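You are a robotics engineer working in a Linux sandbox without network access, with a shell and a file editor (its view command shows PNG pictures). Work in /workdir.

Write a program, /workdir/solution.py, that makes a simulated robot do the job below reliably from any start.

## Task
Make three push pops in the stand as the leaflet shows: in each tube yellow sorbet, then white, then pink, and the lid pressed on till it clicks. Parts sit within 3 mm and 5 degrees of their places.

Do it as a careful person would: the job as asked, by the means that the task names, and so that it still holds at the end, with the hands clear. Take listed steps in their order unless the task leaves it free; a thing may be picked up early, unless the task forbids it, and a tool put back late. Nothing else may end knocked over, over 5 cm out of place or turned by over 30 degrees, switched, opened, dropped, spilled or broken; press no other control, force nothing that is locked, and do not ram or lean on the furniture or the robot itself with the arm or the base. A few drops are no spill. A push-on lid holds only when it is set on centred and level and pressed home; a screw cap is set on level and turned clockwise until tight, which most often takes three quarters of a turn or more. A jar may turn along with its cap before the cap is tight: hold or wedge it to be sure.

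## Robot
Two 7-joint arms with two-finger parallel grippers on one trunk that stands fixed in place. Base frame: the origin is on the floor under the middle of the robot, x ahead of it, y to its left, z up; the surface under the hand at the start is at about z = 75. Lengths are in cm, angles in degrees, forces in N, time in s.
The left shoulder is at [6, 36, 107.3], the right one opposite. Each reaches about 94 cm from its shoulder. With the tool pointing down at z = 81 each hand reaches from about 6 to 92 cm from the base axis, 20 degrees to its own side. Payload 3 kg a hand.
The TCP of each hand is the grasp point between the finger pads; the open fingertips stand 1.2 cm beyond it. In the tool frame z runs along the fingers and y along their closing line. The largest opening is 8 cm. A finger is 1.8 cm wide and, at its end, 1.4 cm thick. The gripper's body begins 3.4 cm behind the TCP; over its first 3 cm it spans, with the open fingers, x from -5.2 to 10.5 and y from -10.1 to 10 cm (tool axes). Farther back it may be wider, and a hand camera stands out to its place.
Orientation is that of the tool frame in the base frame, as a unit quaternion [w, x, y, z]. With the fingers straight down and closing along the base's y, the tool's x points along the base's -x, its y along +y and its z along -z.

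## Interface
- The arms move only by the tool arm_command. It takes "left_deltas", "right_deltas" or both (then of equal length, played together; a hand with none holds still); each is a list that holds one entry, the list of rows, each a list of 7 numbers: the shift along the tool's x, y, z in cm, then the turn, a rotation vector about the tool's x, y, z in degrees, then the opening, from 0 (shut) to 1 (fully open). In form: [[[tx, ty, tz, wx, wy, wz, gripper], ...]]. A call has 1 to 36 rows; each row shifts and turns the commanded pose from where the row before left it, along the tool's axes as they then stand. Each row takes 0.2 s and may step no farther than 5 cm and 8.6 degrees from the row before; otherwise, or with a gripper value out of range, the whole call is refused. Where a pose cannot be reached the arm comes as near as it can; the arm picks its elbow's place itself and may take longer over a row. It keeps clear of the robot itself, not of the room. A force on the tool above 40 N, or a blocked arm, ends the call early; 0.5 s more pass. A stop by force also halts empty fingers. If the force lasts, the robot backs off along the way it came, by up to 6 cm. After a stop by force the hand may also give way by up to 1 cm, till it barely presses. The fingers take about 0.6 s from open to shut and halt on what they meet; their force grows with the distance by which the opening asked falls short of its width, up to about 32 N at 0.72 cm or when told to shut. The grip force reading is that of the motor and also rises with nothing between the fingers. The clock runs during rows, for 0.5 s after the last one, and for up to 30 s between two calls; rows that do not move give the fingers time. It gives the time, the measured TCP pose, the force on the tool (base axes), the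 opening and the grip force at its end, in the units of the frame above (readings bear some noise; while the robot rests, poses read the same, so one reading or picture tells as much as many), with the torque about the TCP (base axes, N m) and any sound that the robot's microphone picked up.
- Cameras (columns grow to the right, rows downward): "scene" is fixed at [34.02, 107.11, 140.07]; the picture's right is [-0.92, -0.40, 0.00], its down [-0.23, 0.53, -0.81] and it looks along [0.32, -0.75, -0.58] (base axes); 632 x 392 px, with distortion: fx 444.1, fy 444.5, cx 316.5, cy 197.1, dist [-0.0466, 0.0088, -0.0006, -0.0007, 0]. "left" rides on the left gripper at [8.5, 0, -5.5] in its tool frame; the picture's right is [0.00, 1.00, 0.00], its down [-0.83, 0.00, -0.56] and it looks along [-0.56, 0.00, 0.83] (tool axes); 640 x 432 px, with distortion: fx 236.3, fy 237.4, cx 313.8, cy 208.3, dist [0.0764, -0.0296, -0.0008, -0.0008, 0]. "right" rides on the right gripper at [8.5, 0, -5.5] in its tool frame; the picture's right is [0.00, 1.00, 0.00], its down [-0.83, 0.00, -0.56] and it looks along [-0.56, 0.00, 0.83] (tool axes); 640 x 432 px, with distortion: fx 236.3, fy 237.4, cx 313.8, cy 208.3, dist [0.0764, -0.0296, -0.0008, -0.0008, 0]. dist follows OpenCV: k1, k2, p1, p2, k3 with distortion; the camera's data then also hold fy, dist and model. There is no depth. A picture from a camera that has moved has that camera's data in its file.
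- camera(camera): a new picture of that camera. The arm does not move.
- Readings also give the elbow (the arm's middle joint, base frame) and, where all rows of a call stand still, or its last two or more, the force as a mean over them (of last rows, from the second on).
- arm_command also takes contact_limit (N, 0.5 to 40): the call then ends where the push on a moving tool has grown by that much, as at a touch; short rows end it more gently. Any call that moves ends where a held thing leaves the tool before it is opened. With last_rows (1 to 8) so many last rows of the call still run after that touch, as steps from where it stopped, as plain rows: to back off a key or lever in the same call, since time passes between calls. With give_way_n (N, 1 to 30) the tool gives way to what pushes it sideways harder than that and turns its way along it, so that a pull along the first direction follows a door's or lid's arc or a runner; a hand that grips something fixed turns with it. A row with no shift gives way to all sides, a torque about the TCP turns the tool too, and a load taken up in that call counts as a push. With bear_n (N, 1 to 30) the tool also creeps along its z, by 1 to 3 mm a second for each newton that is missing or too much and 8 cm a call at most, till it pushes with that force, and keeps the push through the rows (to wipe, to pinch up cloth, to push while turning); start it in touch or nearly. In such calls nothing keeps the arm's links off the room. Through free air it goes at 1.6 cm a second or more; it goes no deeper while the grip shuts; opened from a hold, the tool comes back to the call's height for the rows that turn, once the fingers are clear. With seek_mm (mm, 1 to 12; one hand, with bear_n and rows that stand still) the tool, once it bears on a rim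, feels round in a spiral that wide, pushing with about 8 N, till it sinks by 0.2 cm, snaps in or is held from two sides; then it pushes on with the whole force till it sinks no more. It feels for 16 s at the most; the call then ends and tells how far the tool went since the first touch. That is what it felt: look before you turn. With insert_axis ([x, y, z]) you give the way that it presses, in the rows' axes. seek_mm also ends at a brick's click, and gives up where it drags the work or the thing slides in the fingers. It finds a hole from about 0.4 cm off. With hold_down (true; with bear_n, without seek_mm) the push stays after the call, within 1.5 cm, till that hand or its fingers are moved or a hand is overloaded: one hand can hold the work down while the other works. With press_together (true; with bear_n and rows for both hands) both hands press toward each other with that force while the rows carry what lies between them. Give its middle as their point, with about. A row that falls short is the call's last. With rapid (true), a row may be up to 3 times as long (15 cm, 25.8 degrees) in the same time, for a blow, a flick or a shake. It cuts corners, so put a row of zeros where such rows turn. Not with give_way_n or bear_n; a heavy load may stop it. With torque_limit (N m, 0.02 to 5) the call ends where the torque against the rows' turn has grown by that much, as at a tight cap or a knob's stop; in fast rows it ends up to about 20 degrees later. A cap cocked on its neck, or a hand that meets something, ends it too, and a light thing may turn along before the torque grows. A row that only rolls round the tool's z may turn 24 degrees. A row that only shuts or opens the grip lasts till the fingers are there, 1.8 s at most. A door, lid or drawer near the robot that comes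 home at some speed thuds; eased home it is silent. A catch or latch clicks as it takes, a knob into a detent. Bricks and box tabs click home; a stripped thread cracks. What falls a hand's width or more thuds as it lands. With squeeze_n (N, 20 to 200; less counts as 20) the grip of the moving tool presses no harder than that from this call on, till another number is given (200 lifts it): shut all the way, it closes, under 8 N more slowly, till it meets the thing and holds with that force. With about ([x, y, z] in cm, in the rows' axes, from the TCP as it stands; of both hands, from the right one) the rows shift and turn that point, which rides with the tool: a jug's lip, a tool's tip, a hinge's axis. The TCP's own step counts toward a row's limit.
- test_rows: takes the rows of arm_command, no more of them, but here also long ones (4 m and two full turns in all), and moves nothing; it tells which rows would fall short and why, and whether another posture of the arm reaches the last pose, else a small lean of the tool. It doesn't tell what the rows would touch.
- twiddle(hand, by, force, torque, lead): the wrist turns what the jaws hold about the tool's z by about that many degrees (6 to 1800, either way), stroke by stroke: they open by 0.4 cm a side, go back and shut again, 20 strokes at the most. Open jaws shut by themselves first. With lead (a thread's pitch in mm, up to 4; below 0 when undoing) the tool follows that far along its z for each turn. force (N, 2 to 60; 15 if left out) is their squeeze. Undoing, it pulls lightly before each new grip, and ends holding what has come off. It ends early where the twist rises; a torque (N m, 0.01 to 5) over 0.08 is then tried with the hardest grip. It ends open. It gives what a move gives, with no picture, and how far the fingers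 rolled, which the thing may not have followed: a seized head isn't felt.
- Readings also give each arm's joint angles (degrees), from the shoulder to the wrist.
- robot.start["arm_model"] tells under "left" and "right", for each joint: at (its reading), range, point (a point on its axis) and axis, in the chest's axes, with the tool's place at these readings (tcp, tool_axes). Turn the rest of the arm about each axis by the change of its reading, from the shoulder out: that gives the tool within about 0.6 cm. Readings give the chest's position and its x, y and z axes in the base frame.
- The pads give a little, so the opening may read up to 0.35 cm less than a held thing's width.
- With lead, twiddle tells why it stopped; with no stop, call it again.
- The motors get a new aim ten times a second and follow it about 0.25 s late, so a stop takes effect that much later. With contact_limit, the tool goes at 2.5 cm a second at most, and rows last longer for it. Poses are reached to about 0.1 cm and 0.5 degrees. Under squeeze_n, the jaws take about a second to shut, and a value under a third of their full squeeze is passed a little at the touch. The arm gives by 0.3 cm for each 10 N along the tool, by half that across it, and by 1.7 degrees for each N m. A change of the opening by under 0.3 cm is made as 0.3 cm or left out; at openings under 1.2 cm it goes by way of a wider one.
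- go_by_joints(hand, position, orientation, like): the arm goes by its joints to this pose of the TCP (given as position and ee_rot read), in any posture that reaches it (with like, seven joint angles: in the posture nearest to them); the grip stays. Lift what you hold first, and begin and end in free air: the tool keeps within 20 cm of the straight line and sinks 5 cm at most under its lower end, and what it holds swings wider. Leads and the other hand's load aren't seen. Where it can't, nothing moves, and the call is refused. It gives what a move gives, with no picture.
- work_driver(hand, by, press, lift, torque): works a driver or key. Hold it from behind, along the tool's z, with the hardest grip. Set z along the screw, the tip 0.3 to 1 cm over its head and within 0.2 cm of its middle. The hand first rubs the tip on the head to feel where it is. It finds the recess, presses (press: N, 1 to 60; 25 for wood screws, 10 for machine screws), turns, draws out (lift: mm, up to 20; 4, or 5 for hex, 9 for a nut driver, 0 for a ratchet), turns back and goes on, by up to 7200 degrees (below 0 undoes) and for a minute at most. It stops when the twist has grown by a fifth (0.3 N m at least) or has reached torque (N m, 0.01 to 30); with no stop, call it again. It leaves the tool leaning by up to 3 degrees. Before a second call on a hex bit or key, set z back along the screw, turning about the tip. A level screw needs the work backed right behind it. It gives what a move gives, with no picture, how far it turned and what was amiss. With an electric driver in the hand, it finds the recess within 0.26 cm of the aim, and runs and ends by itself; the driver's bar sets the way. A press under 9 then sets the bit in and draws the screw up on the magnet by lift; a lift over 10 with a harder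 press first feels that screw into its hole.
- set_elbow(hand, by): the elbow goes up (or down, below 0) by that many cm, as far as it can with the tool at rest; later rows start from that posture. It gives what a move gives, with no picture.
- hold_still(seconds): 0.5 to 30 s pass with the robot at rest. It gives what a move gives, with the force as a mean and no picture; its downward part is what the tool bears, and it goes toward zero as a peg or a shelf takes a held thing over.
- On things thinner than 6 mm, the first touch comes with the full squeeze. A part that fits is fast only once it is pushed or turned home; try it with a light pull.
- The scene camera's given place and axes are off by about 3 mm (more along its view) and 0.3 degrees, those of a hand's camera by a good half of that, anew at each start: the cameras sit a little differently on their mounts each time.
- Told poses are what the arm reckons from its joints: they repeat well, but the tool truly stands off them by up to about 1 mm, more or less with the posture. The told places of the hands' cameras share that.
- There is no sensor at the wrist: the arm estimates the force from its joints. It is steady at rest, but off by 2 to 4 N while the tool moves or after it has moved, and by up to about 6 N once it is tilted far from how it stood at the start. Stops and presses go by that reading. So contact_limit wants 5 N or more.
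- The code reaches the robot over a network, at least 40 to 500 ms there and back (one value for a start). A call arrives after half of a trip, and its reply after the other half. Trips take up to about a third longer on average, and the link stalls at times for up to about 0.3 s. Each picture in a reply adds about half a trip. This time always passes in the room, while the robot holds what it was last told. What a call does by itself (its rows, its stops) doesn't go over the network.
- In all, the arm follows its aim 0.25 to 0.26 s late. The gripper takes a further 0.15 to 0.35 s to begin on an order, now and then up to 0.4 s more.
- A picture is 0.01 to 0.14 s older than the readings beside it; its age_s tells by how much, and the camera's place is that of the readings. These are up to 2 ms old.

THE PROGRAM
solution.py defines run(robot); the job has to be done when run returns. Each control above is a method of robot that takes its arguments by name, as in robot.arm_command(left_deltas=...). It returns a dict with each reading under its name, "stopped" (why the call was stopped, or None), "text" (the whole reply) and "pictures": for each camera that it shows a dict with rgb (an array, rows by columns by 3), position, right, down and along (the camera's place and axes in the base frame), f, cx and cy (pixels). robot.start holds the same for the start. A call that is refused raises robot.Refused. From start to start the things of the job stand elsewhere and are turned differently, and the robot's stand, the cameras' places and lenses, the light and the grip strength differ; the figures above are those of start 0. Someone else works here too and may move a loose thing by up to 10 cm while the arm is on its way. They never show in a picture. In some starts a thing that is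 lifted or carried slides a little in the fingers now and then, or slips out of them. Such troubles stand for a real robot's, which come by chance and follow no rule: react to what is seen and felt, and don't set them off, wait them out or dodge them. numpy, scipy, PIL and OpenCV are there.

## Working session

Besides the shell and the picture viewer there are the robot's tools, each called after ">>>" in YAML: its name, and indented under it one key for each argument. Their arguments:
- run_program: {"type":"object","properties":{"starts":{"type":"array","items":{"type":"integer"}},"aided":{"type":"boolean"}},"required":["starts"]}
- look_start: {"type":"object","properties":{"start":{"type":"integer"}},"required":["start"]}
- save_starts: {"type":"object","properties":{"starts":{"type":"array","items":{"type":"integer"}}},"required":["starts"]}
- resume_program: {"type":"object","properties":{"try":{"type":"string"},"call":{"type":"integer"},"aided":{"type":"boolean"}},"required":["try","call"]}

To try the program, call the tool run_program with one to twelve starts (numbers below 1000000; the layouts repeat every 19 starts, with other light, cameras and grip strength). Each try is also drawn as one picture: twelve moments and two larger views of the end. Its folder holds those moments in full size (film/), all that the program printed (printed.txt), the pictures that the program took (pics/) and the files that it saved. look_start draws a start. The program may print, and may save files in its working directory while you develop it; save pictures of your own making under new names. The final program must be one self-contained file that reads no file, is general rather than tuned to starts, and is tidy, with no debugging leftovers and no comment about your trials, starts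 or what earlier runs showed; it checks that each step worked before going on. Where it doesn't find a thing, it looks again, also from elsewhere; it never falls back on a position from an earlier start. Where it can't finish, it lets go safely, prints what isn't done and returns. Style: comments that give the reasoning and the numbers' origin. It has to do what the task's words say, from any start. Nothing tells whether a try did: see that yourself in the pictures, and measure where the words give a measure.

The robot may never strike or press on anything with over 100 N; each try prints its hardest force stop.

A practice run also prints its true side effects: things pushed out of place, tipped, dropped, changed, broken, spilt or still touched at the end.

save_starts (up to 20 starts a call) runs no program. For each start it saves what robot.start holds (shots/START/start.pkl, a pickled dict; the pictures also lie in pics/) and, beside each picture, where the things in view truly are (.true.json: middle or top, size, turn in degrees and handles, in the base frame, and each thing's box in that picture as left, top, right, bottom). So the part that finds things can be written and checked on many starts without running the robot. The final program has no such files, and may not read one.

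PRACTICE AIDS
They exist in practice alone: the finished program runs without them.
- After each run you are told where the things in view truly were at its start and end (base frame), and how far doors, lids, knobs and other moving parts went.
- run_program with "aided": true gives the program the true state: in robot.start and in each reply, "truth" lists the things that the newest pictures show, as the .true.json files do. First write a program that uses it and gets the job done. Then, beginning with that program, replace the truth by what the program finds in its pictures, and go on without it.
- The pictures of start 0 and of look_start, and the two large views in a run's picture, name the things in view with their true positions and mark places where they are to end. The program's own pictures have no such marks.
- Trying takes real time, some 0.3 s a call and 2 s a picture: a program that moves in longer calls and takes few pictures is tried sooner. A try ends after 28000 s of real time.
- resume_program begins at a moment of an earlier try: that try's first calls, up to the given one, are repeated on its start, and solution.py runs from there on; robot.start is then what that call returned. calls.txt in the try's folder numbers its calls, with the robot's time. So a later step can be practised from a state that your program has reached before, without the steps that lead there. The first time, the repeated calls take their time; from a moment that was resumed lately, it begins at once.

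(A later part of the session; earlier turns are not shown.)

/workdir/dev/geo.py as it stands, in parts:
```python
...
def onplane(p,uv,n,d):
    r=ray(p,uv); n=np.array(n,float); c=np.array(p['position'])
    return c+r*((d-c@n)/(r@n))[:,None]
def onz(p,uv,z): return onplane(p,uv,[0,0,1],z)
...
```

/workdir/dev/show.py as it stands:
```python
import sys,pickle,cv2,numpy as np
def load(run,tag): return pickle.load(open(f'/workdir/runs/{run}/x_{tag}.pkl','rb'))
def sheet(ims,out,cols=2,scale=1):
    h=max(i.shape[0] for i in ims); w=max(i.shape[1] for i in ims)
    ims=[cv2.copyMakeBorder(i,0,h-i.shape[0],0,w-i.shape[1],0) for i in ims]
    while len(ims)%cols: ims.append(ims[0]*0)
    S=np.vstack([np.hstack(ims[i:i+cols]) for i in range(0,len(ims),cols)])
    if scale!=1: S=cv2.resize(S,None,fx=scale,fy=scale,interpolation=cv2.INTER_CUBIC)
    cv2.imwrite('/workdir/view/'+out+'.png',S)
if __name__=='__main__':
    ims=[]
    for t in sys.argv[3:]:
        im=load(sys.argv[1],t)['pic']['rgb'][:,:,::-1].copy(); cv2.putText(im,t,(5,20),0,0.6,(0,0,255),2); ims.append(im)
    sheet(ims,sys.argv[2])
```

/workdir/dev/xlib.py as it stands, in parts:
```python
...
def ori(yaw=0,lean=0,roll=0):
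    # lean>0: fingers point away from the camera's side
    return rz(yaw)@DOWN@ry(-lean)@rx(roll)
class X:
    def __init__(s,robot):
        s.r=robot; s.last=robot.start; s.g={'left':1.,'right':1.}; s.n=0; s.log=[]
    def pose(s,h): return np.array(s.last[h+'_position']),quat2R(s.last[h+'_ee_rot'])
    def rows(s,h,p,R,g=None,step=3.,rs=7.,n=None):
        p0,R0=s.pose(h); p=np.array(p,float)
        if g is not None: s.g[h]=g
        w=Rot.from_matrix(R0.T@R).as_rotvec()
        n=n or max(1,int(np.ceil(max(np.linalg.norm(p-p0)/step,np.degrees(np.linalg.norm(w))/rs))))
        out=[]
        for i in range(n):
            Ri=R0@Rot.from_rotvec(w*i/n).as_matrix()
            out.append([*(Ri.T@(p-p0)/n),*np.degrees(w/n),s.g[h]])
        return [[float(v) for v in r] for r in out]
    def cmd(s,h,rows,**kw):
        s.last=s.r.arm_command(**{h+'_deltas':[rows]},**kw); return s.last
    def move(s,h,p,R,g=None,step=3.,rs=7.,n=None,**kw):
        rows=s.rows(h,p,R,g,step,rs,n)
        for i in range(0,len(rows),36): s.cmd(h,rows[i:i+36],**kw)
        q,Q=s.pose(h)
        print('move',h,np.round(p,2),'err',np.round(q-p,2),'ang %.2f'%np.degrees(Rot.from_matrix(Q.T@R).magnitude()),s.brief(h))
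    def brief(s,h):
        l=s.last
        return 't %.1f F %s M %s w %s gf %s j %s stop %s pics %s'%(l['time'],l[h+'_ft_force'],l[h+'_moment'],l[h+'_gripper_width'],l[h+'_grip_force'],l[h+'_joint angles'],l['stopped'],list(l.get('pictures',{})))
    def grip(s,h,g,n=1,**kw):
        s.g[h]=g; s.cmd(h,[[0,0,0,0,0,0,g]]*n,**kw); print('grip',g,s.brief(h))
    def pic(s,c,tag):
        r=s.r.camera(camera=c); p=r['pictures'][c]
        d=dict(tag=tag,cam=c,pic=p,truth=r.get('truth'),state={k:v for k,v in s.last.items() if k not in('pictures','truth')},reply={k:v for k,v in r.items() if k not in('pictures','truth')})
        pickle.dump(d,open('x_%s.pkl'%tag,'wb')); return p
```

View /workdir/view/a.png

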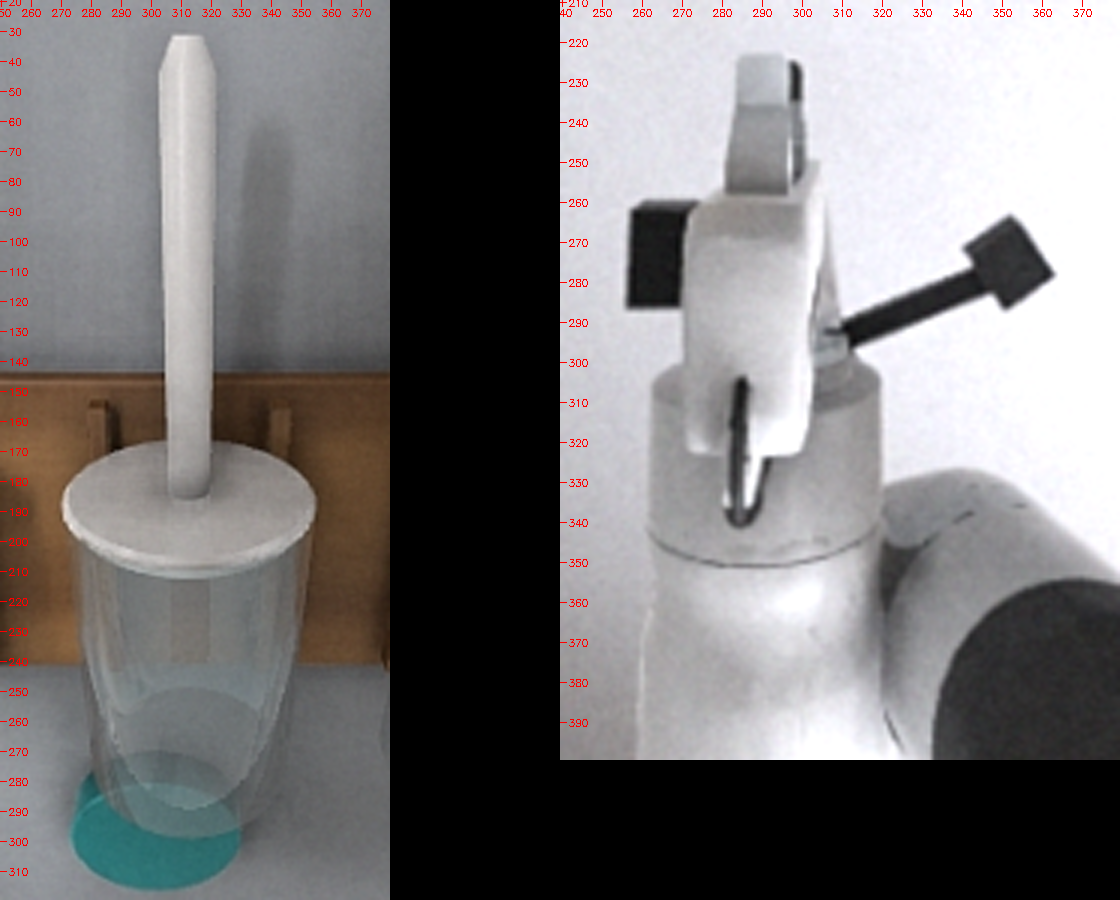

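View /workdir/view/b.png

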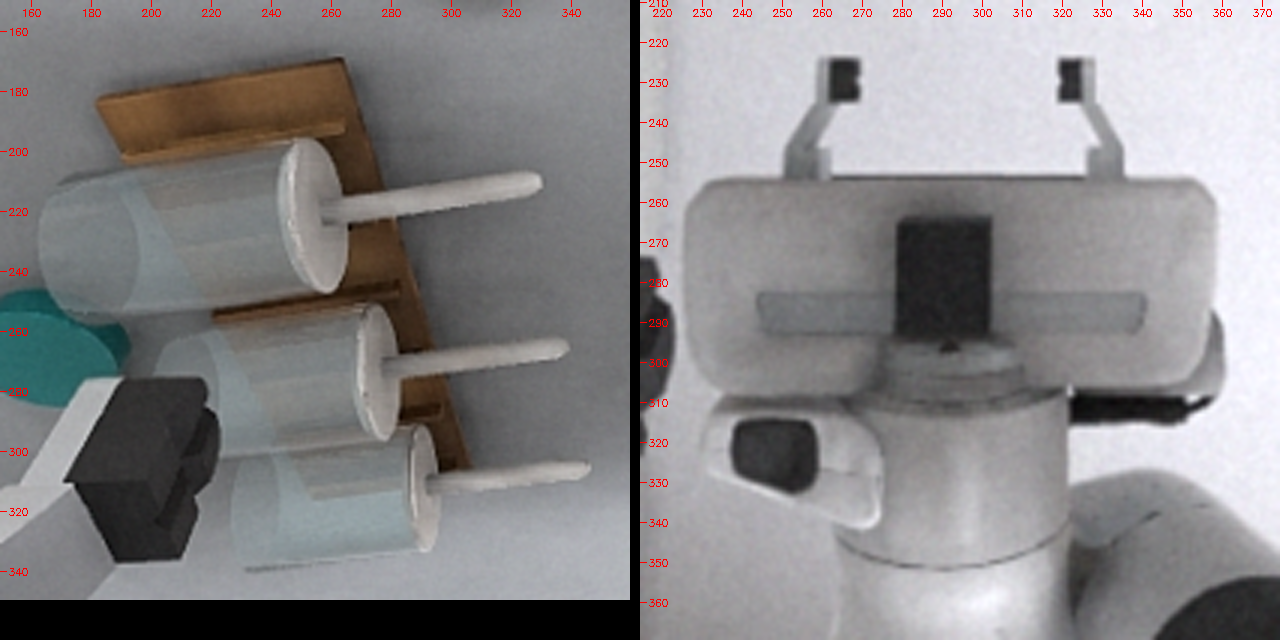

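```bash
cd /workdir/dev; python3 - <<'E'
from geo import *
r='003_start0'
p=load(r,'tubesB')['pic']
print('stick tip, edges',onz(p,[[311.8,31],[307,31],[316.5,31],[302.3,46],[321.3,46],[304.5,150],[320.3,150]],78.0))
print('disc sides',onz(p,[[270,188],[354.7,188]],78.0))
print('disc top/bot',onplane(p,[[312,166],[312,207.5],[312,212]],[1,0,0],72.0))
print('mouth',onplane(p,[[312,248.5],[312,289],[312,298.5]],[1,0,0],79.2))
print('rack',onz(p,[[136,143],[490,144],[312,240]],75.5))
p=load(r,'tubesD')['pic']
print('D: tip,root',onz(p,[[330.5,210],[259,219]],78.))
print('rack',onz(p,[[181,182],[264,169]],75.5), onz(p,[[190,201],[264,191]],76.3))
p=load(r,'standA')['pic']
P=onz(p,[[93,142],[522,144],[466,252],[149,252],[192,207],[310,207.5],[426.5,208],[303,207.5],[317.5,207.5]],82.8); 
a=np.radians(53); A=np.array([[np.cos(a),np.sin(a),0],[-np.sin(a),np.cos(a),0],[0,0,1]])
print((P-[58.9,37,0])@A.T)
p=load(r,'standC')['pic']
n=A[1]; c=np.array([58.9,37,0])
print('lower holes',(onplane(p,[[241,188],[310,188],[378,188.5]],n,n@c)-c)@A.T)
print('upper holes',(onplane(p,[[235,227],[310,227],[384,227.5]],n,n@c)-c)@A.T)
print('base front',(onplane(p,[[188,130],[183,151],[430,131],[436,152]],n,n@c+5.5)-c)@A.T)
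print('top front',(onplane(p,[[177,197],[175,203]],n,n@c+4)-c)@A.T)
d=load(r,'handA'); p=d['pic']; t=np.array(d['state']['left_position'])
print('hand A',onplane(p,[[256,286],[257,261],[352,263],[363,278],[351,287],[340,272],[311,292],[262,310],[320,310],[258,390],[320,390]],[0,1,0],t[1])-t)
print('hand near end',onplane(p,[[270,270],[303,270],[271,322],[284,341]],[0,1,0],t[1]-9.5)-t)
d=load(r,'handB'); p=d['pic']; t=np.array(d['state']['left_position'])
print('hand B',onplane(p,[[258.5,223.5],[269.5,223.5],[258.5,235],[250,248],[250,254],[262,247],[225,265],[358.5,265],[230,310],[232,330],[360,310],[350,315],[328,223.5],[319,223.5]],[0,1,0],t[1]-.5)-t)
p=load(r,'leaflet')['pic']
print('leaflet foot',onz(p,[[162,151],[423,155]],75.0))
print('wall',onz(p,[[100,209],[520,208]],75.0))
p=load(r,'trayA')['pic']
print('tray',onz(p,[[160,222],[519,210],[334,319]],76.0))
p=load(r,'s1')['pic']
print('table edge',onz(p,[[1153-640,486-432],[1097-640,820-432]],75.0))
print('leaflet foot',onz(p,[[824-640,686-432],[919-640,595-432],[760-640,663-432]],75.0))
E
```

```text
stick tip, edges [[65.148 62.908 78.   ]
 [65.148 62.718 78.   ]
 [65.148 63.094 78.   ]
 [65.62  62.516 78.   ]
 [65.62  63.292 78.   ]
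 [69.943 62.497 78.   ]
 [69.943 63.319 78.   ]]
disc sides [[72.193 60.462 78.   ]
 [72.193 65.332 78.   ]]
disc top/bot [[72.    62.859 75.4  ]
 [72.    62.892 80.277]
 [72.    62.895 80.66 ]]
mouth [[79.2   62.826 75.639]
 [79.2   62.855 79.544]
 [79.2   62.86  80.272]]
rack [[70.56  52.252 75.5  ]
 [70.62  73.66  75.5  ]
 [78.398 62.829 75.5  ]]
D: tip,root [[65.079 55.767 78.   ]
 [71.673 55.576 78.   ]]
rack [[78.418 51.888 75.5  ]
 [70.523 51.922 75.5  ]] [[78.021 53.554 76.3  ]
 [70.933 53.715 76.3  ]]
[[-11.312   4.079  82.8  ]
 [ 11.124   4.003  82.8  ]
 [ 11.105  -3.898  82.8  ]
 [-11.515  -3.779  82.8  ]
 [ -7.524   0.04   82.8  ]
 [ -0.131  -0.007  82.8  ]
 [  7.298  -0.064  82.8  ]
 [ -0.581  -0.006  82.8  ]
 [  0.351  -0.008  82.8  ]]
lower holes [[-7.694  0.    78.04 ]
 [-0.127 -0.    77.993]
 [ 7.384 -0.    78.051]]
upper holes [[-7.542  0.    82.79 ]
 [-0.095  0.    82.792]
 [ 7.306  0.    82.823]]
base front [[-11.547   5.5    75.413]
 [-11.298   5.5    78.073]
 [ 11.305   5.5    75.37 ]
 [ 11.183   5.5    78.056]]
top front [[-11.444   4.     81.931]
 [-11.432   4.     82.536]]
hand A [[  5.735   0.      8.008]
 [  5.716   0.      4.295]
 [ -9.028   0.      4.578]
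 [-10.67    0.      6.803]
 [ -8.805   0.      8.144]
 [ -7.151   0.      5.941]
 [ -2.679   0.      8.907]
 [  4.7     0.     11.471]
 [ -4.054   0.     11.49 ]
 [  4.859  -0.     22.232]
 [ -4.043   0.     22.256]]
hand near end [[ 1.945 -9.5    4.22 ]
 [-1.864 -9.5    4.225]
 [ 1.662 -9.5    9.833]
 [ 0.164 -9.5   11.797]]
hand B [[ 5.694 -0.5   -1.457]
 [ 3.987 -0.5   -1.457]
 [ 5.643 -0.5    0.316]
 [ 6.882 -0.5    2.291]
 [ 6.849 -0.5    3.195]
 [ 5.051 -0.5    2.146]
 [10.547 -0.5    4.807]
 [-9.79  -0.5    4.823]
 [ 9.461 -0.5   11.278]
 [ 9.017 -0.5   14.038]
 [-9.85  -0.5   11.307]
 [-8.35  -0.5   12.02 ]
 [-5.161 -0.5   -1.468]
 [-3.752 -0.5   -1.465]]
leaflet foot [[87.372 10.47  75.   ]
 [88.405 53.237 75.   ]]
wall [[108.883 -15.979  75.   ]
 [108.949  84.313  75.   ]]
tray [[62.656 -7.697 76.   ]
 [74.792 21.716 76.   ]
 [83.816  0.774 76.   ]]
table edge [[  31.21  -120.109   75.   ]
 [  29.023   62.395   75.   ]]
leaflet foot [[ 88.01   53.946  75.   ]
 [ 86.577  12.302  75.   ]
 [106.344  53.576  75.   ]]
```

```bash
cd /workdir/dev; python3 - <<'E'
s=open('xlib.py').read()
s=s.replace("s.n=0; s.log=[]","s.n=0; s.log=[]; s.c={h:s.pose(h) for h in s.g}")
s=s.replace("p0,R0=s.pose(h); p=np.array(p,float)","p0,R0=s.c[h]; p=np.array(p,float)")
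s=s.replace("""        s.last=s.r.arm_command(**{h+'_deltas':[rows]},**kw); return s.last""","""        s.last=s.r.arm_command(**{h+'_deltas':[rows]},**kw)
        p,R=s.c[h]
        for r in rows: p=p+R@np.array(r[:3]); R=R@Rot.from_rotvec(np.radians(r[3:6])).as_matrix()
        s.c[h]=(p,R)
        if s.last['stopped'] or 'bear_n' in kw: s.c[h]=s.pose(h)
        known=('time','left_','right_','chest','left joints','right joints')
        ex=[l for l in s.last['text'].split('\\n') if not l.startswith(known)]
        if ex: print('   TEXT',ex,[k for k in s.last if not k.startswith(known)])
        return s.last""")
s=s.replace("stop %s pics %s'","stop %s'").replace(",list(l.get('pictures',{})))",")")
s=s.replace("pickle.dump(d,open('x_%s.pkl'%tag,'wb')); return p","pickle.dump(d,open('x_%s.pkl'%tag,'wb')); s.truth=r.get('truth'); return p")
s+='''
    def near(s,name,p):
        T=[t for t in s.truth if name in t['name']]
        t=min(T,key=lambda t:np.linalg.norm(np.array(t['centre'])-p)); print('   TRUTH',t['name'],t['centre'],t['yaw'],t['tilt'],t['foot_top_z']); return t
'''
open('xlib.py','w').write(s)
E
cat > e2.py <<'E'
def run(robot):
    x=X(robot); L='left'
    x.move('right',[45,-25,105],ori(0))
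    A=48
    x.move(L,[75.5,55.8,86],ori(0),g=6.0/8); x.pic(L,'t0')
    x.move(L,[75.5,55.8,78.0],ori(0),step=1.5,contact_limit=12)
    x.grip(L,0.); x.pic(L,'t1'); x.near('tube',[72,55.8,78])
    x.move(L,[75.5,55.8,88],ori(0)); x.pic(L,'t2'); x.near('tube',[72,55.8,88])
    x.move(L,[50,70,88],ori(0))
    x.move(L,[50,70,77.45],ori(0),step=1.5,contact_limit=8)
    x.grip(L,5.6/8); x.pic(L,'t3'); x.near('tube',[47,70,78])
    x.move(L,[51.9,70,77.4],ori(0,-A)); x.pic(L,'t4'); x.near('tube',[47,70,78])
    x.grip(L,0.); x.pic(L,'t5'); x.near('tube',[47,70,78])
    x.move(L,[51.9,70,100],ori(0,-A)); x.pic(L,'t6')
    u=np.array([np.cos(np.radians(53)),np.sin(np.radians(53)),0]); c=np.array([58.9,37.0,82.8])
    h=c-7.4*u; Z=np.array([0,0,1.])
    x.move(L,[55,55,102],ori(-45,0))
    R=ori(-90,90-A)
    x.move(L,h+Z*(12.4+4),R); x.pic(L,'t7'); x.pic('scene','t7s'); x.near('tube',h+Z*10)
    x.move(L,h+Z*(12.4+0.7),R); x.pic(L,'t8'); x.near('tube',h+Z*10)
    x.move(L,h+Z*(12.4-2),R,step=0.5,contact_limit=8); x.pic(L,'t9')
    x.move(L,h+Z*(12.4-7.0),R,step=0.5,contact_limit=8); x.pic(L,'t10'); x.near('tube',h)
    x.grip(L,6./8); x.pic(L,'t11'); x.near('tube',h)
    x.move(L,h+Z*14,R); x.pic(L,'t12'); x.near('tube',h)
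    x.move(L,h+Z*16,ori(-23)); x.pic(L,'t13')
    P=[[59.9,10.7],[66.3,13.4],[72.8,16.1]]
    for i,p in enumerate(P):
        Rr=ori(-23+45)
        x.move(L,[*p,98],Rr,g=5.8/8)
        x.move(L,[*p,82],Rr); x.pic(L,'r%d_0'%i)
        x.move(L,[*p,77.55],Rr,step=1,contact_limit=10)
        x.grip(L,[0,3.9/8,4.1/8][i]); x.pic(L,'r%d_1'%i)
        x.move(L,[*p,98],Rr); x.pic(L,'r%d_2'%i); x.near('sorbet',[*p,98])
        x.move(L,h+Z*14,Rr); x.pic(L,'r%d_3'%i); x.near('sorbet',h+Z*13)
        x.move(L,h+Z*(7.2+2.7),Rr); x.pic(L,'r%d_4'%i)
        x.move(L,h+Z*(7.2+1.35),Rr,step=.3,contact_limit=6); x.pic(L,'r%d_5'%i)
        x.grip(L,5.4/8); x.pic(L,'r%d_6'%i)
        x.move(L,h+Z*15,Rr); x.pic(L,'r%d_7'%i); x.near('sorbet',h+Z*(1.5+2.2*i))
    p=[50,58.2]; Rr=ori(0)
    x.move(L,[*p,98],Rr,g=7.2/8)
    x.move(L,[*p,82],Rr)
    x.move(L,[*p,76.4],Rr,step=1,contact_limit=10)
    x.grip(L,0); x.pic(L,'l1')
    x.move(L,[*p,98],Rr); x.pic(L,'l2'); x.near('lid',[*p,98])
    x.move(L,h+Z*(7.2+3),Rr); x.pic(L,'l3')
    x.move(L,h+Z*(7.2-0.5),Rr,step=.2,contact_limit=6); x.pic(L,'l4'); x.near('lid',h+Z*7)
    for k in range(3):
        x.cmd(L,[[0,0,0,0,0,0,0]]*8,bear_n=10*(k+1)); print(x.brief(L),x.last['left_position']); x.pic(L,'l5_%d'%k); x.near('lid',h+Z*7)
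    x.grip(L,7/8); x.move(L,h+Z*16,Rr); x.pic(L,'l6'); x.near('lid',h+Z*7); x.near('tube',h)
    x.move(L,h+Z*20+[-5,10,0],Rr); x.pic('scene','end')
    print('done')
E
cat xlib.py e2.py > ../solution.py
```

```text
(no output)
```

>>> run_program:
  starts: [0]
  aided: true

```text
start 0: the program ran to its end; ended at 155 s after 110 calls; force stops 0; side effects: pops passion1 broken; pops berry1 broken; pops berry1 is still touched; pops tube3 is still touched; picture: runs/004_start0/film.png
truly, at the start (base frame, cm): push pop stand middle [58.9, 37.0, 78.9], turned 53.0 degrees; push pop tube middle [72.1, 70.2, 78.0], turned -90.0 degrees; passion fruit sorbet round middle [59.9, 10.7, 76.5], turned -67.0 degrees; coconut sorbet round middle [66.3, 13.4, 76.5], turned -67.0 degrees; raspberry sorbet round middle [72.8, 16.1, 76.5], turned -67.0 degrees; push pop tube middle [72.1, 63.0, 78.0], turned -90.0 degrees; passion fruit sorbet round middle [62.6, 4.3, 76.5], turned -67.0 degrees; coconut sorbet round middle [69.0, 7.0, 76.5], turned -67.0 degrees; raspberry sorbet round middle [75.5, 9.7, 76.5], turned -67.0 degrees; push pop tube middle [72.1, 55.8, 78.0], turned -90.0 degrees; passion fruit sorbet round middle [65.2, -2.2, 76.5], turned -67.0 degrees; coconut sorbet round middle [71.7, 0.5, 76.5], turned -67.0 degrees; raspberry sorbet round middle [78.2, 3.2, 76.5], turned -67.0 degrees; push pop lid middle [85.2, 61.9, 75.7], turned -67.0 degrees; push pop lid middle [50.0, 58.2, 75.7], turned 122.0 degrees; push pop lid middle [77.2, 41.9, 75.7], turned 82.0 degrees
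truly, at the end (base frame, cm): push pop stand middle [58.7, 37.0, 78.9], turned 52.0 degrees; push pop tube middle [72.1, 70.2, 78.0], turned -90.0 degrees; passion fruit sorbet round middle [49.1, 41.1, 95.6], turned -66.0 degrees; coconut sorbet round middle [49.0, 41.0, 97.6], turned -63.0 degrees; raspberry sorbet round middle [49.0, 41.0, 99.5], turned -68.0 degrees; push pop tube middle [72.1, 63.0, 78.0], turned -90.0 degrees; passion fruit sorbet round middle [62.6, 4.3, 76.5], turned -67.0 degrees; coconut sorbet round middle [69.0, 7.0, 76.5], turned -67.0 degrees; raspberry sorbet round middle [75.5, 9.7, 76.5], turned -67.0 degrees; push pop tube middle [48.9, 41.1, 94.6], turned -167.0 degrees; passion fruit sorbet round middle [65.2, -2.2, 76.5], turned -67.0 degrees; coconut sorbet round middle [71.7, 0.5, 76.5], turned -67.0 degrees; raspberry sorbet round middle [78.2, 3.2, 76.5], turned -67.0 degrees; push pop lid middle [85.2, 61.9, 75.7], turned -67.0 degrees; push pop lid middle [45.5, 65.4, 75.7], turned 124.0 degrees; push pop lid middle [77.2, 41.9, 75.7], turned 82.0 degrees
, -0.03, 0.26] w 7.2 gf 0.0 j [-16.9, 27.6, -7.9, 136.2, 12.3, 16.9, -35.9] stop None
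grip 0 t 125.5 F [-0.6, -0.6, 1.3] M [0.13, -0.05, 0.25] w 0.0 gf 22.7 j [-16.9, 27.6, -7.9, 136.2, 12.3, 16.9, -35.9] stop None
move left [50.  58.2 98. ] err [ 0.06 -0.01  0.  ] ang 0.38 t 128.2 F [1.7, 0.2, -0.2] M [0.02, -0.03, 0.26] w 0.0 gf 22.8 j [-12.2, -2.3, -14.5, 135.8, -0.9, 46.5, -26.3] stop None
   TRUTH push pop lid [45.5, 65.4, 75.7] 124.0 0 [75.0, 76.3]
move left [54.45 31.09 93.  ] err [-0.04 -0.04  0.02] ang 0.40 t 131.3 F [-0.5, 0.4, -0.1] M [0.06, -0.08, 0.07] w 0.0 gf 22.9 j [3.4, 2.3, 2.4, 139.1, -0.4, 38.9, 5.9] stop None
   TEXT ["stopped in row 15 (left hand): the force on the tool changed by as much as was asked; the commanded pose now lies on the row's line, as far along as the tool got"] ['stopped', 'text', 'stopped in row 15 (left hand)', 'truth', 'pictures']
move left [54.45 31.09 89.5 ] err [-0.01 -0.02  1.37] ang 0.36 t 135.4 F [1.1, -1.3, 2.2] M [0.03, 0.04, 0.17] w 0.0 gf 22.6 j [3.4, 4.9, 2.4, 139.6, -0.4, 35.5, 5.8] stop stopped in row 15 (left hand): the force on the tool changed by as much as was asked; the commanded pose now lies on the row's line, as far along as the tool got
   TRUTH push pop lid [77.2, 41.9, 75.7] 82.0 0 [75.0, 76.3]
t 138.1 F [-0.2, -0.5, 9.8] M [0.15, 0.0, 0.43] w 0.0 gf 23.0 j [3.4, 5.2, 2.4, 139.8, -0.5, 35.0, 6.0] stop None [54.41, 31.04, 90.66]
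   TRUTH push pop lid [77.2, 41.9, 75.7] 82.0 0 [75.0, 76.3]
t 140.8 F [-1.0, 0.2, 19.6] M [-0.1, 0.03, 0.19] w 0.0 gf 22.4 j [3.4, 5.9, 2.4, 139.6, -0.4, 34.3, 5.8] stop None [54.58, 31.07, 90.26]
   TRUTH push pop lid [77.2, 41.9, 75.7] 82.0 0 [75.0, 76.3]
t 143.4 F [-3.2, 2.4, 29.0] M [-0.04, 0.01, 0.23] w 0.0 gf 22.8 j [3.4, 6.6, 2.3, 139.7, -0.6, 33.3, 5.9] stop None [54.59, 31.05, 89.74]
   TRUTH push pop lid [77.2, 41.9, 75.7] 82.0 0 [75.0, 76.3]
grip 0.875 t 150.9 F [-1.3, -0.4, -1.5] M [0.22, -0.23, 0.42] w 1.59 gf 0.0 j [3.5, 6.1, 2.3, 139.8, -1.0, 33.7, 6.4] stop None
move left [54.45 31.09 98.8 ] err [-0.17  0.07 -1.3 ] ang 0.40 t 152.9 F [1.0, 0.2, -0.8] M [0.08, -0.05, 0.11] w 1.59 gf 0.1 j [3.3, -2.9, 2.4, 137.4, -0.1, 45.8, 6.0] stop None
   TRUTH push pop lid [77.2, 41.9, 75.7] 82.0 0 [75.0, 76.3]
   TRUTH push pop tube [54.0, 31.2, 90.6] -167.0 0 [83.5, 97.7]
move left [ 49.45  41.09 102.8 ] err [-0.26  0.05 -1.26] ang 0.38 t 155.0 F [-0.8, -1.2, -1.1] M [0.19, -0.02, 0.35] w 1.59 gf 0.0 j [-2.3, -15.2, -4.4, 144.1, -1.4, 51.3, -5.4] stop None
done
```

```bash
cd /workdir; sed -e 's/ M \[[^]]*\]//; s/ j \[[^]]*\]//; s/ stop None//; s/move left//' runs/004_start0/printed.txt | cut -c1-170 | head -78; python3 dev/show.py 004_start0 a t1 t5 t7 t8 t10 t12
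```

```text
move right [ 45 -25 105] err [-0.05 -0.03  0.03] ang 0.16 t 2.5 F [-1.5, 0.7, -0.1] w 8.01 gf 0.1
 [75.5 55.8 86. ] err [ 0.01 -0.06  0.  ] ang 0.11 t 6.2 F [-0.5, -0.5, 0.6] w 6.0 gf 0.1
 [75.5 55.8 78. ] err [ 0.03 -0.09 -0.01] ang 0.00 t 10.4 F [-0.4, -0.8, 1.3] w 6.0 gf 0.2
grip 0.0 t 12.3 F [-0.6, -1.1, 1.6] w 4.65 gf 32.0
   TRUTH push pop tube [72.1, 55.7, 78.0] -90.0 90 [75.1, 80.8]
 [75.5 55.8 88. ] err [ 0.   -0.07 -0.02] ang 0.00 t 14.2 F [-0.1, -0.2, -0.4] w 4.68 gf 32.4
   TRUTH push pop tube [72.1, 55.8, 88.0] -90.0 90 [85.1, 90.8]
 [50 70 88] err [ 0.05 -0.11 -0.04] ang 0.11 t 17.4 F [1.6, -1.1, 0.5] w 4.68 gf 31.7
 [50.   70.   77.45] err [ 0.05 -0.04 -0.06] ang 0.00 t 22.3 F [-0.8, 0.3, 2.1] w 4.68 gf 31.7
grip 0.7 t 23.7 F [-0.6, 0.3, 2.1] w 5.67 gf 0.1
   TRUTH push pop tube [46.6, 69.5, 77.4] -90.0 90 [74.5, 80.2]
 [51.9 70.  77.4] err [ 0.06 -0.09  0.03] ang 0.16 t 26.4 F [-1.5, 0.4, -1.2] w 5.67 gf 0.1
   TRUTH push pop tube [46.7, 69.5, 77.4] -89.0 90 [74.5, 80.2]
grip 0.0 t 28.6 F [-1.6, 0.1, -0.9] w 4.71 gf 32.3
   TRUTH push pop tube [46.4, 69.9, 77.4] -90.0 89 [74.4, 80.3]
 [ 51.9  70.  100. ] err [ 0.06 -0.05 -0.02] ang 0.16 t 31.2 F [-0.8, 0.2, -1.0] w 4.71 gf 32.3
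 [ 55  55 102] err [ 0.01 -0.07 -0.01] ang 0.14 t 34.3 F [-0.6, 1.8, -0.3] w 4.71 gf 31.6
 [54.45 31.09 99.2 ] err [-0.01 -0.13 -0.03] ang 0.12 t 37.0 F [-0.3, 2.1, -0.5] w 4.71 gf 32.0
   TRUTH push pop tube [54.4, 31.0, 93.7] -168.0 1 [86.5, 100.8]
 [54.45 31.09 95.9 ] err [-0.04 -0.05 -0.06] ang 0.08 t 38.8 F [-0.2, 0.4, 0.1] w 4.71 gf 32.3
   TRUTH push pop tube [54.4, 31.0, 90.4] -168.0 1 [83.2, 97.5]
 [54.45 31.09 93.2 ] err [-0.04 -0.04 -0.02] ang 0.12 t 41.1 F [1.0, 0.2, 0.7] w 4.71 gf 32.1
   TEXT ["stopped in row 10 (left hand): the force on the tool changed by as much as was asked; the commanded pose now lies on the row's line, as far along as the tool go
 [54.45 31.09 88.2 ] err [-0.04 -0.08  0.41] ang 0.05 t 44.4 F [-0.7, -1.9, 1.1] w 4.71 gf 32.2 stop stopped in row 10 (left hand): the force on the tool changed by as mu
   TRUTH push pop tube [54.4, 31.0, 83.1] -168.0 1 [76.0, 90.3]
grip 0.75 t 45.9 F [-0.4, -2.1, 0.6] w 6.0 gf 0.1
   TRUTH push pop tube [54.4, 31.0, 83.1] -168.0 0 [76.0, 90.2]
 [54.45 31.09 96.8 ] err [-0.02 -0.   -0.04] ang 0.31 t 47.6 F [-0.3, 1.2, -1.8] w 6.0 gf 0.1
   TRUTH push pop tube [54.4, 31.0, 83.1] -168.0 0 [76.0, 90.2]
 [54.45 31.09 98.8 ] err [0.04 0.06 0.03] ang 0.39 t 51.1 F [0.0, 0.8, -1.6] w 6.0 gf 0.1
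 [59.9 10.7 98. ] err [ 0.01 -0.08  0.01] ang 0.40 t 53.8 F [-0.4, 0.9, -0.6] w 5.7 gf 0.0
 [59.9 10.7 82. ] err [-0.01 -0.08  0.03] ang 0.01 t 55.7 F [-0.4, -0.6, 1.6] w 5.7 gf 0.1
 [59.9  10.7  77.55] err [-0.04 -0.04  0.02] ang 0.12 t 58.7 F [-1.2, 1.1, 0.4] w 5.7 gf 0.1
grip 0 t 60.5 F [-1.2, 0.8, -0.2] w 3.09 gf 26.7
 [59.9 10.7 98. ] err [-0.02  0.04 -0.04] ang 0.16 t 63.0 F [1.5, -0.8, -1.3] w 3.0 gf 28.7
   TRUTH passion fruit sorbet round [59.9, 10.7, 96.9] -67.0 0 [95.8, 98.0]
 [54.45 31.09 96.8 ] err [-0.05  0.02  0.01] ang 0.23 t 65.7 F [-1.0, -0.9, -0.5] w 3.0 gf 29.1
   TRUTH passion fruit sorbet round [54.4, 31.1, 95.6] -67.0 0 [94.5, 96.7]
 [54.45 31.09 92.7 ] err [-0.07 -0.04 -0.01] ang 0.26 t 67.2 F [-1.3, -0.3, 1.2] w 3.0 gf 28.7
 [54.45 31.09 91.35] err [-0.05 -0.01  0.08] ang 0.12 t 69.3 F [-0.8, -1.3, 3.3] w 3.0 gf 28.9
grip 0.675 t 71.0 F [-0.2, -1.6, 1.3] w 5.4 gf 0.0
 [54.45 31.09 97.8 ] err [-0.02  0.02 -0.04] ang 0.16 t 72.7 F [-0.2, -2.3, -1.4] w 5.4 gf 0.1
   TRUTH passion fruit sorbet round [54.4, 31.1, 84.4] -67.0 0 [83.3, 85.5]
 [66.3 13.4 98. ] err [ 0.06 -0.04  0.02] ang 0.23 t 75.4 F [0.7, 0.2, -0.5] w 5.79 gf 0.0
 [66.3 13.4 82. ] err [ 0.03 -0.04 -0.05] ang 0.12 t 77.5 F [-0.6, 0.8, 0.3] w 5.79 gf 0.1
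 [66.3  13.4  77.55] err [-0.02 -0.04  0.01] ang 0.12 t 80.3 F [-1.4, -0.7, 2.1] w 5.79 gf 0.2
grip 0.4875 t 81.9 F [-1.4, -0.6, 2.0] w 4.14 gf 10.1
 [66.3 13.4 98. ] err [ 0.05 -0.04 -0.09] ang 0.12 t 84.3 F [-0.5, 0.3, -1.4] w 4.14 gf 9.3
   TRUTH coconut sorbet round [66.4, 13.4, 96.9] -67.0 0 [95.9, 98.0]
 [54.45 31.09 96.8 ] err [-0.1  -0.02 -0.01] ang 0.12 t 87.0 F [1.1, -1.3, 0.0] w 4.14 gf 9.4
   TRUTH coconut sorbet round [54.4, 31.1, 95.7] -67.0 0 [94.7, 96.8]
 [54.45 31.09 92.7 ] err [-0.05 -0.05  0.03] ang 0.12 t 88.5 F [1.3, -0.8, 0.0] w 4.14 gf 9.1
   TEXT ["stopped in row 5 (left hand): the force on the tool changed by as much as was asked; the commanded pose now lies on the row's line, as far along as the tool got
 [54.45 31.09 91.35] err [-0.08 -0.02  0.08] ang 0.12 t 90.8 F [-1.1, 0.1, 1.3] w 4.14 gf 10.3 stop stopped in row 5 (left hand): the force on the tool changed by as much
grip 0.675 t 92.5 F [-0.8, 0.3, 1.4] w 5.43 gf 0.1
 [54.45 31.09 97.8 ] err [0.08 0.04 0.04] ang 0.12 t 94.3 F [0.5, -0.3, -1.0] w 5.43 gf 0.0
   TRUTH coconut sorbet round [54.2, 31.0, 86.5] -65.0 0 [85.4, 87.6]
 [72.8 16.1 98. ] err [ 0.04 -0.02  0.06] ang 0.26 t 96.9 F [-1.1, -0.3, -2.3] w 5.85 gf 0.0
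 [72.8 16.1 82. ] err [ 0.05 -0.01 -0.04] ang 0.26 t 98.9 F [0.3, -1.4, -0.4] w 5.85 gf 0.0
 [72.8  16.1  77.55] err [ 0.05 -0.03 -0.04] ang 0.26 t 101.8 F [1.1, 0.0, 1.6] w 5.85 gf 0.0
grip 0.5125 t 103.3 F [0.9, 0.1, 1.4] w 3.99 gf 4.1
 [72.8 16.1 98. ] err [ 0.09  0.05 -0.1 ] ang 0.27 t 105.8 F [-0.5, -0.3, 0.8] w 3.99 gf 3.8
   TRUTH raspberry sorbet round [72.8, 16.1, 96.9] -67.0 0 [95.8, 97.9]
 [54.45 31.09 96.8 ] err [ 0.02  0.06 -0.05] ang 0.30 t 108.5 F [0.7, -1.3, -1.2] w 3.99 gf 4.0
   TRUTH raspberry sorbet round [54.4, 31.1, 95.7] -67.0 0 [94.6, 96.8]
 [54.45 31.09 92.7 ] err [ 0.08  0.02 -0.07] ang 0.27 t 110.0 F [-0.5, -0.4, 0.9] w 3.99 gf 4.4
   TEXT ["stopped in row 5 (left hand): the force on the tool changed by as much as was asked; the commanded pose now lies on the row's line, as far along as the tool got
 [54.45 31.09 91.35] err [0.09 0.03 0.08] ang 0.22 t 112.3 F [1.4, -0.4, 2.6] w 3.99 gf 4.5 stop stopped in row 5 (left hand): the force on the tool changed by as much as
grip 0.675 t 113.8 F [1.4, -0.1, 3.0] w 5.4 gf 0.1
 [54.45 31.09 97.8 ] err [-0.04  0.02 -0.02] ang 0.27 t 115.5 F [0.5, -0.1, -1.6] w 5.4 gf 0.0
   TRUTH raspberry sorbet round [54.3, 30.9, 88.7] -71.0 0 [87.6, 89.7]
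 [50.  58.2 98. ] err [ 0.02 -0.03 -0.02] ang 0.38 t 118.6 F [-1.0, -1.8, 1.0] w 7.2 gf 0.2
 [50.  58.2 82. ] err [-0.01  0.    0.01] ang 0.38 t 120.6 F [0.3, -0.5, 0.9] w 7.2 gf 0.0
 [50.  58.2 76.4] err [-0.01 -0.01 -0.01] ang 0.36 t 123.5 F [-0.5, -0.5, 1.2] w 7.2 gf 0.0
grip 0 t 125.5 F [-0.6, -0.6, 1.3] w 0.0 gf 22.7
 [50.  58.2 98. ] err [ 0.06 -0.01  0.  ] ang 0.38 t 128.2 F [1.7, 0.2, -0.2] w 0.0 gf 22.8
   TRUTH push pop lid [45.5, 65.4, 75.7] 124.0 0 [75.0, 76.3]
 [54.45 31.09 93.  ] err [-0.04 -0.04  0.02] ang 0.40 t 131.3 F [-0.5, 0.4, -0.1] w 0.0 gf 22.9
```

View /workdir/view/a.png

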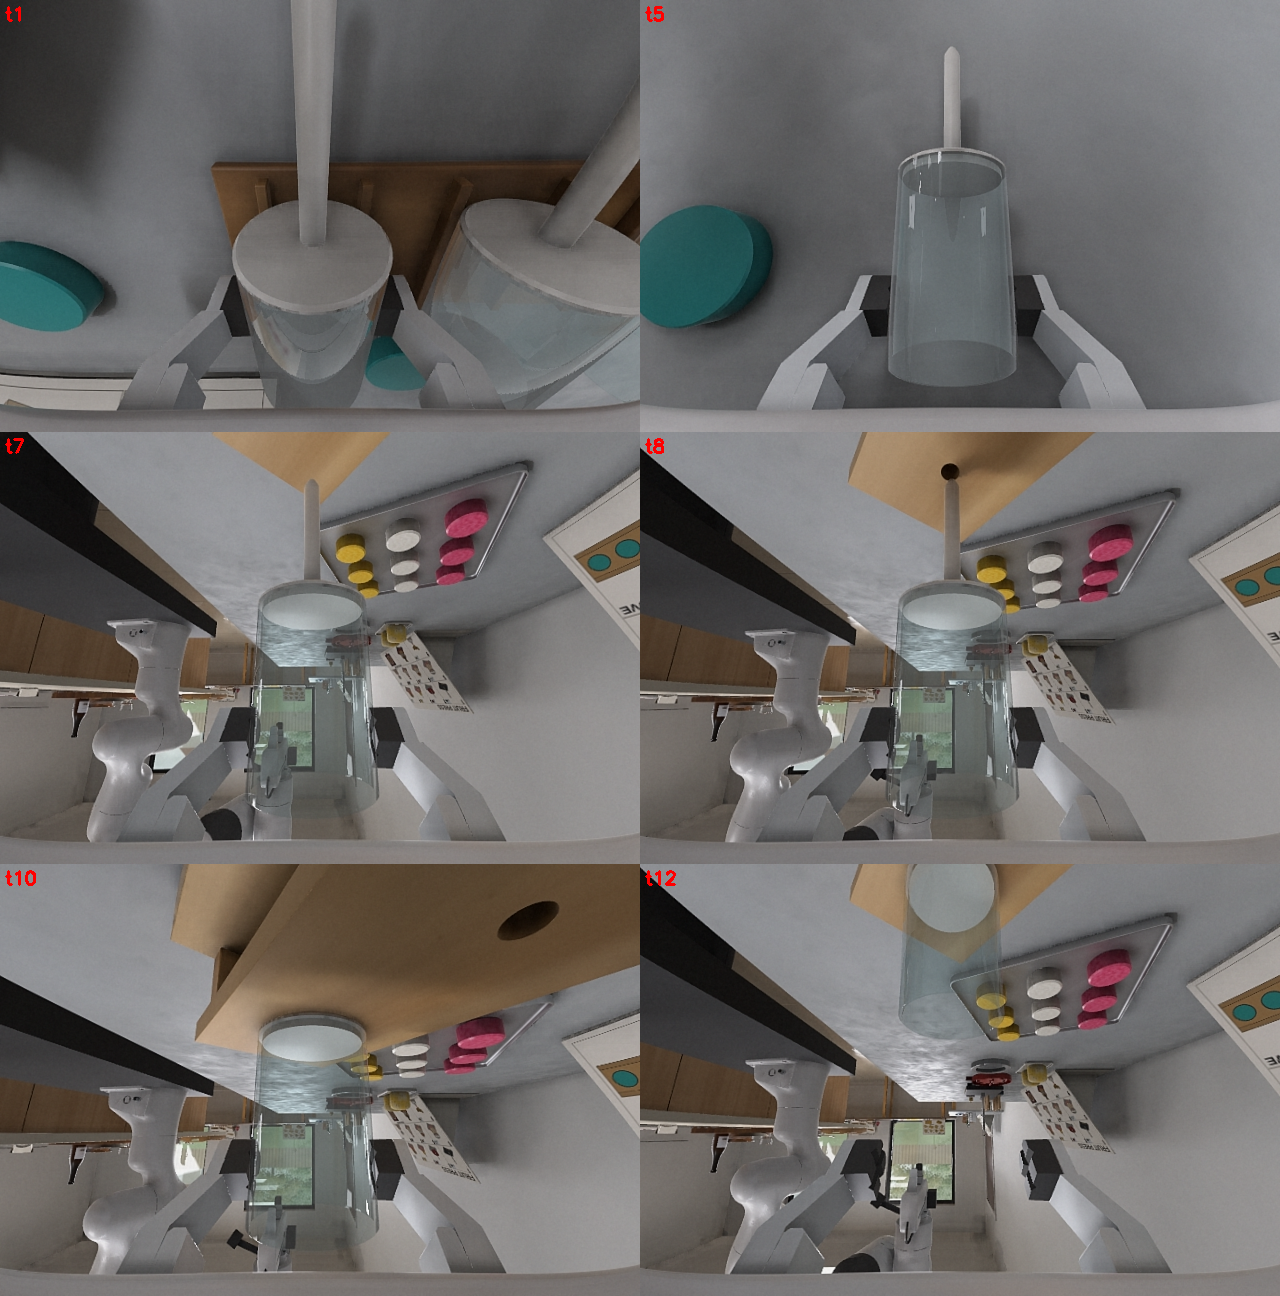

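```bash
cd /workdir; python3 - <<'E'
import pickle,glob
D=sorted((pickle.load(open(f,'rb')) for f in glob.glob('runs/004_start0/x_*.pkl')),key=lambda d:d['state']['time'])
for d in D:
    l=[t['centre'][:2] for t in d['truth'] if 'lid' in t['name'] and t['centre'][0]<60]
    st=[(t['centre'][:2],t['yaw']) for t in d['truth'] if 'stand' in t['name']]
    if l or 'r' in d['tag']: print(d['tag'],d['state']['time'],l,st,end=' | ')
E
head -5 runs/004_start0/calls.txt | cut -c1-200; python3 dev/show.py 004_start0 a r0_2 r1_2 r1_4 r1_7 r2_5 r2_7
```

```text
t0 6.2 [[50.0, 58.2]] [([58.9, 37.0], 53.0)] | t1 12.3 [[50.0, 58.2]] [([58.9, 37.0], 53.0)] | t2 14.2 [[50.0, 58.2]] [([58.9, 37.0], 53.0)] | t3 23.7 [[50.0, 58.2]] [([58.9, 37.0], 53.0)] | t4 26.4 [[50.0, 58.2]] [([58.9, 37.0], 53.0)] | t5 28.6 [[50.0, 58.2]] [([58.9, 37.0], 53.0)] | t6 31.2 [[50.0, 58.2]] [([58.9, 37.0], 53.0)] | t7s 37.0 [[50.0, 58.2]] [([58.9, 37.0], 53.0)] | t7 37.0 [[50.0, 58.2]] [([58.9, 37.0], 53.0)] | t8 38.8 [[50.0, 58.2]] [([58.9, 37.0], 53.0)] | t9 41.1 [[50.0, 58.2]] [([58.9, 37.0], 53.0)] | t10 44.4 [[50.0, 58.2]] [([58.9, 37.0], 53.0)] | t11 45.9 [[50.0, 58.2]] [([58.9, 37.0], 53.0)] | t12 47.6 [[50.0, 58.2]] [([58.9, 37.0], 53.0)] | t13 51.1 [[50.0, 58.2]] [([58.9, 37.0], 53.0)] | r0_0 55.7 [[50.0, 58.2]] [([58.9, 37.0], 53.0)] | r0_1 60.5 [[50.0, 58.2]] [([58.9, 37.0], 53.0)] | r0_2 63.0 [[50.0, 58.2]] [([58.9, 37.0], 53.0)] | r0_3 65.7 [[50.0, 58.2]] [([58.9, 37.0], 53.0)] | r0_4 67.2 [[50.0, 58.2]] [([58.9, 37.0], 53.0)] | r0_5 69.3 [[50.0, 58.2]] [([58.9, 37.0], 53.0)] | r0_6 71.0 [[50.0, 58.2]] [([58.9, 37.0], 53.0)] | r0_7 72.7 [[50.0, 58.2]] [([58.9, 37.0], 53.0)] | r1_0 77.5 [[50.0, 58.2]] [([58.9, 37.0], 53.0)] | r1_1 81.9 [[50.0, 58.2]] [([58.9, 37.0], 53.0)] | r1_2 84.3 [[50.0, 58.2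]] [([58.9, 37.0], 53.0)] | r1_3 87.0 [[50.0, 58.2]] [([58.9, 37.0], 53.0)] | r1_4 88.5 [[50.0, 58.2]] [([58.9, 37.0], 53.0)] | r1_5 90.8 [[50.0, 58.2]] [([58.9, 37.0], 53.0)] | r1_6 92.5 [[50.0, 58.2]] [([58.9, 37.0], 53.0)] | r1_7 94.3 [[50.0, 58.2]] [([58.9, 37.0], 53.0)] | r2_0 98.9 [[50.0, 58.2]] [([58.9, 37.0], 53.0)] | r2_1 103.3 [[50.0, 58.2]] [([58.9, 37.0], 53.0)] | r2_2 105.8 [[50.0, 58.2]] [([58.9, 37.0], 53.0)] | r2_3 108.5 [[50.0, 58.2]] [([58.9, 37.0], 53.0)] | r2_4 110.0 [[50.0, 58.2]] [([58.9, 37.0], 53.0)] | r2_5 112.3 [[50.0, 58.2]] [([58.9, 37.0], 53.0)] | r2_6 113.8 [[50.0, 58.2]] [([58.9, 37.0], 53.0)] | r2_7 115.5 [[50.0, 58.2]] [([58.9, 37.0], 53.0)] | l1 125.5 [[45.5, 65.4]] [([58.9, 37.0], 53.0)] | l2 128.2 [[45.5, 65.4]] [([58.9, 37.0], 53.0)] | l3 131.3 [[45.5, 65.4]] [([58.9, 37.0], 53.0)] | l4 135.4 [[45.5, 65.4]] [([58.9, 37.0], 53.0)] | l5_0 138.1 [[45.5, 65.4]] [([58.9, 37.0], 53.0)] | l5_1 140.8 [[45.5, 65.4]] [([58.9, 37.0], 53.0)] | l5_2 143.4 [[45.5, 65.4]] [([58.9, 37.0], 53.0)] | l6 152.9 [[45.5, 65.4]] [([58.7, 37.0], 52.0)] | end 155.0 [[45.5, 65.4]] [([58.7, 37.0], 52.0)] | 1 2.5 s arm_command
2 6.2 s arm_command
3 6.4 s camera
4 10.4 s arm_command
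5 12.3 s arm_command
```

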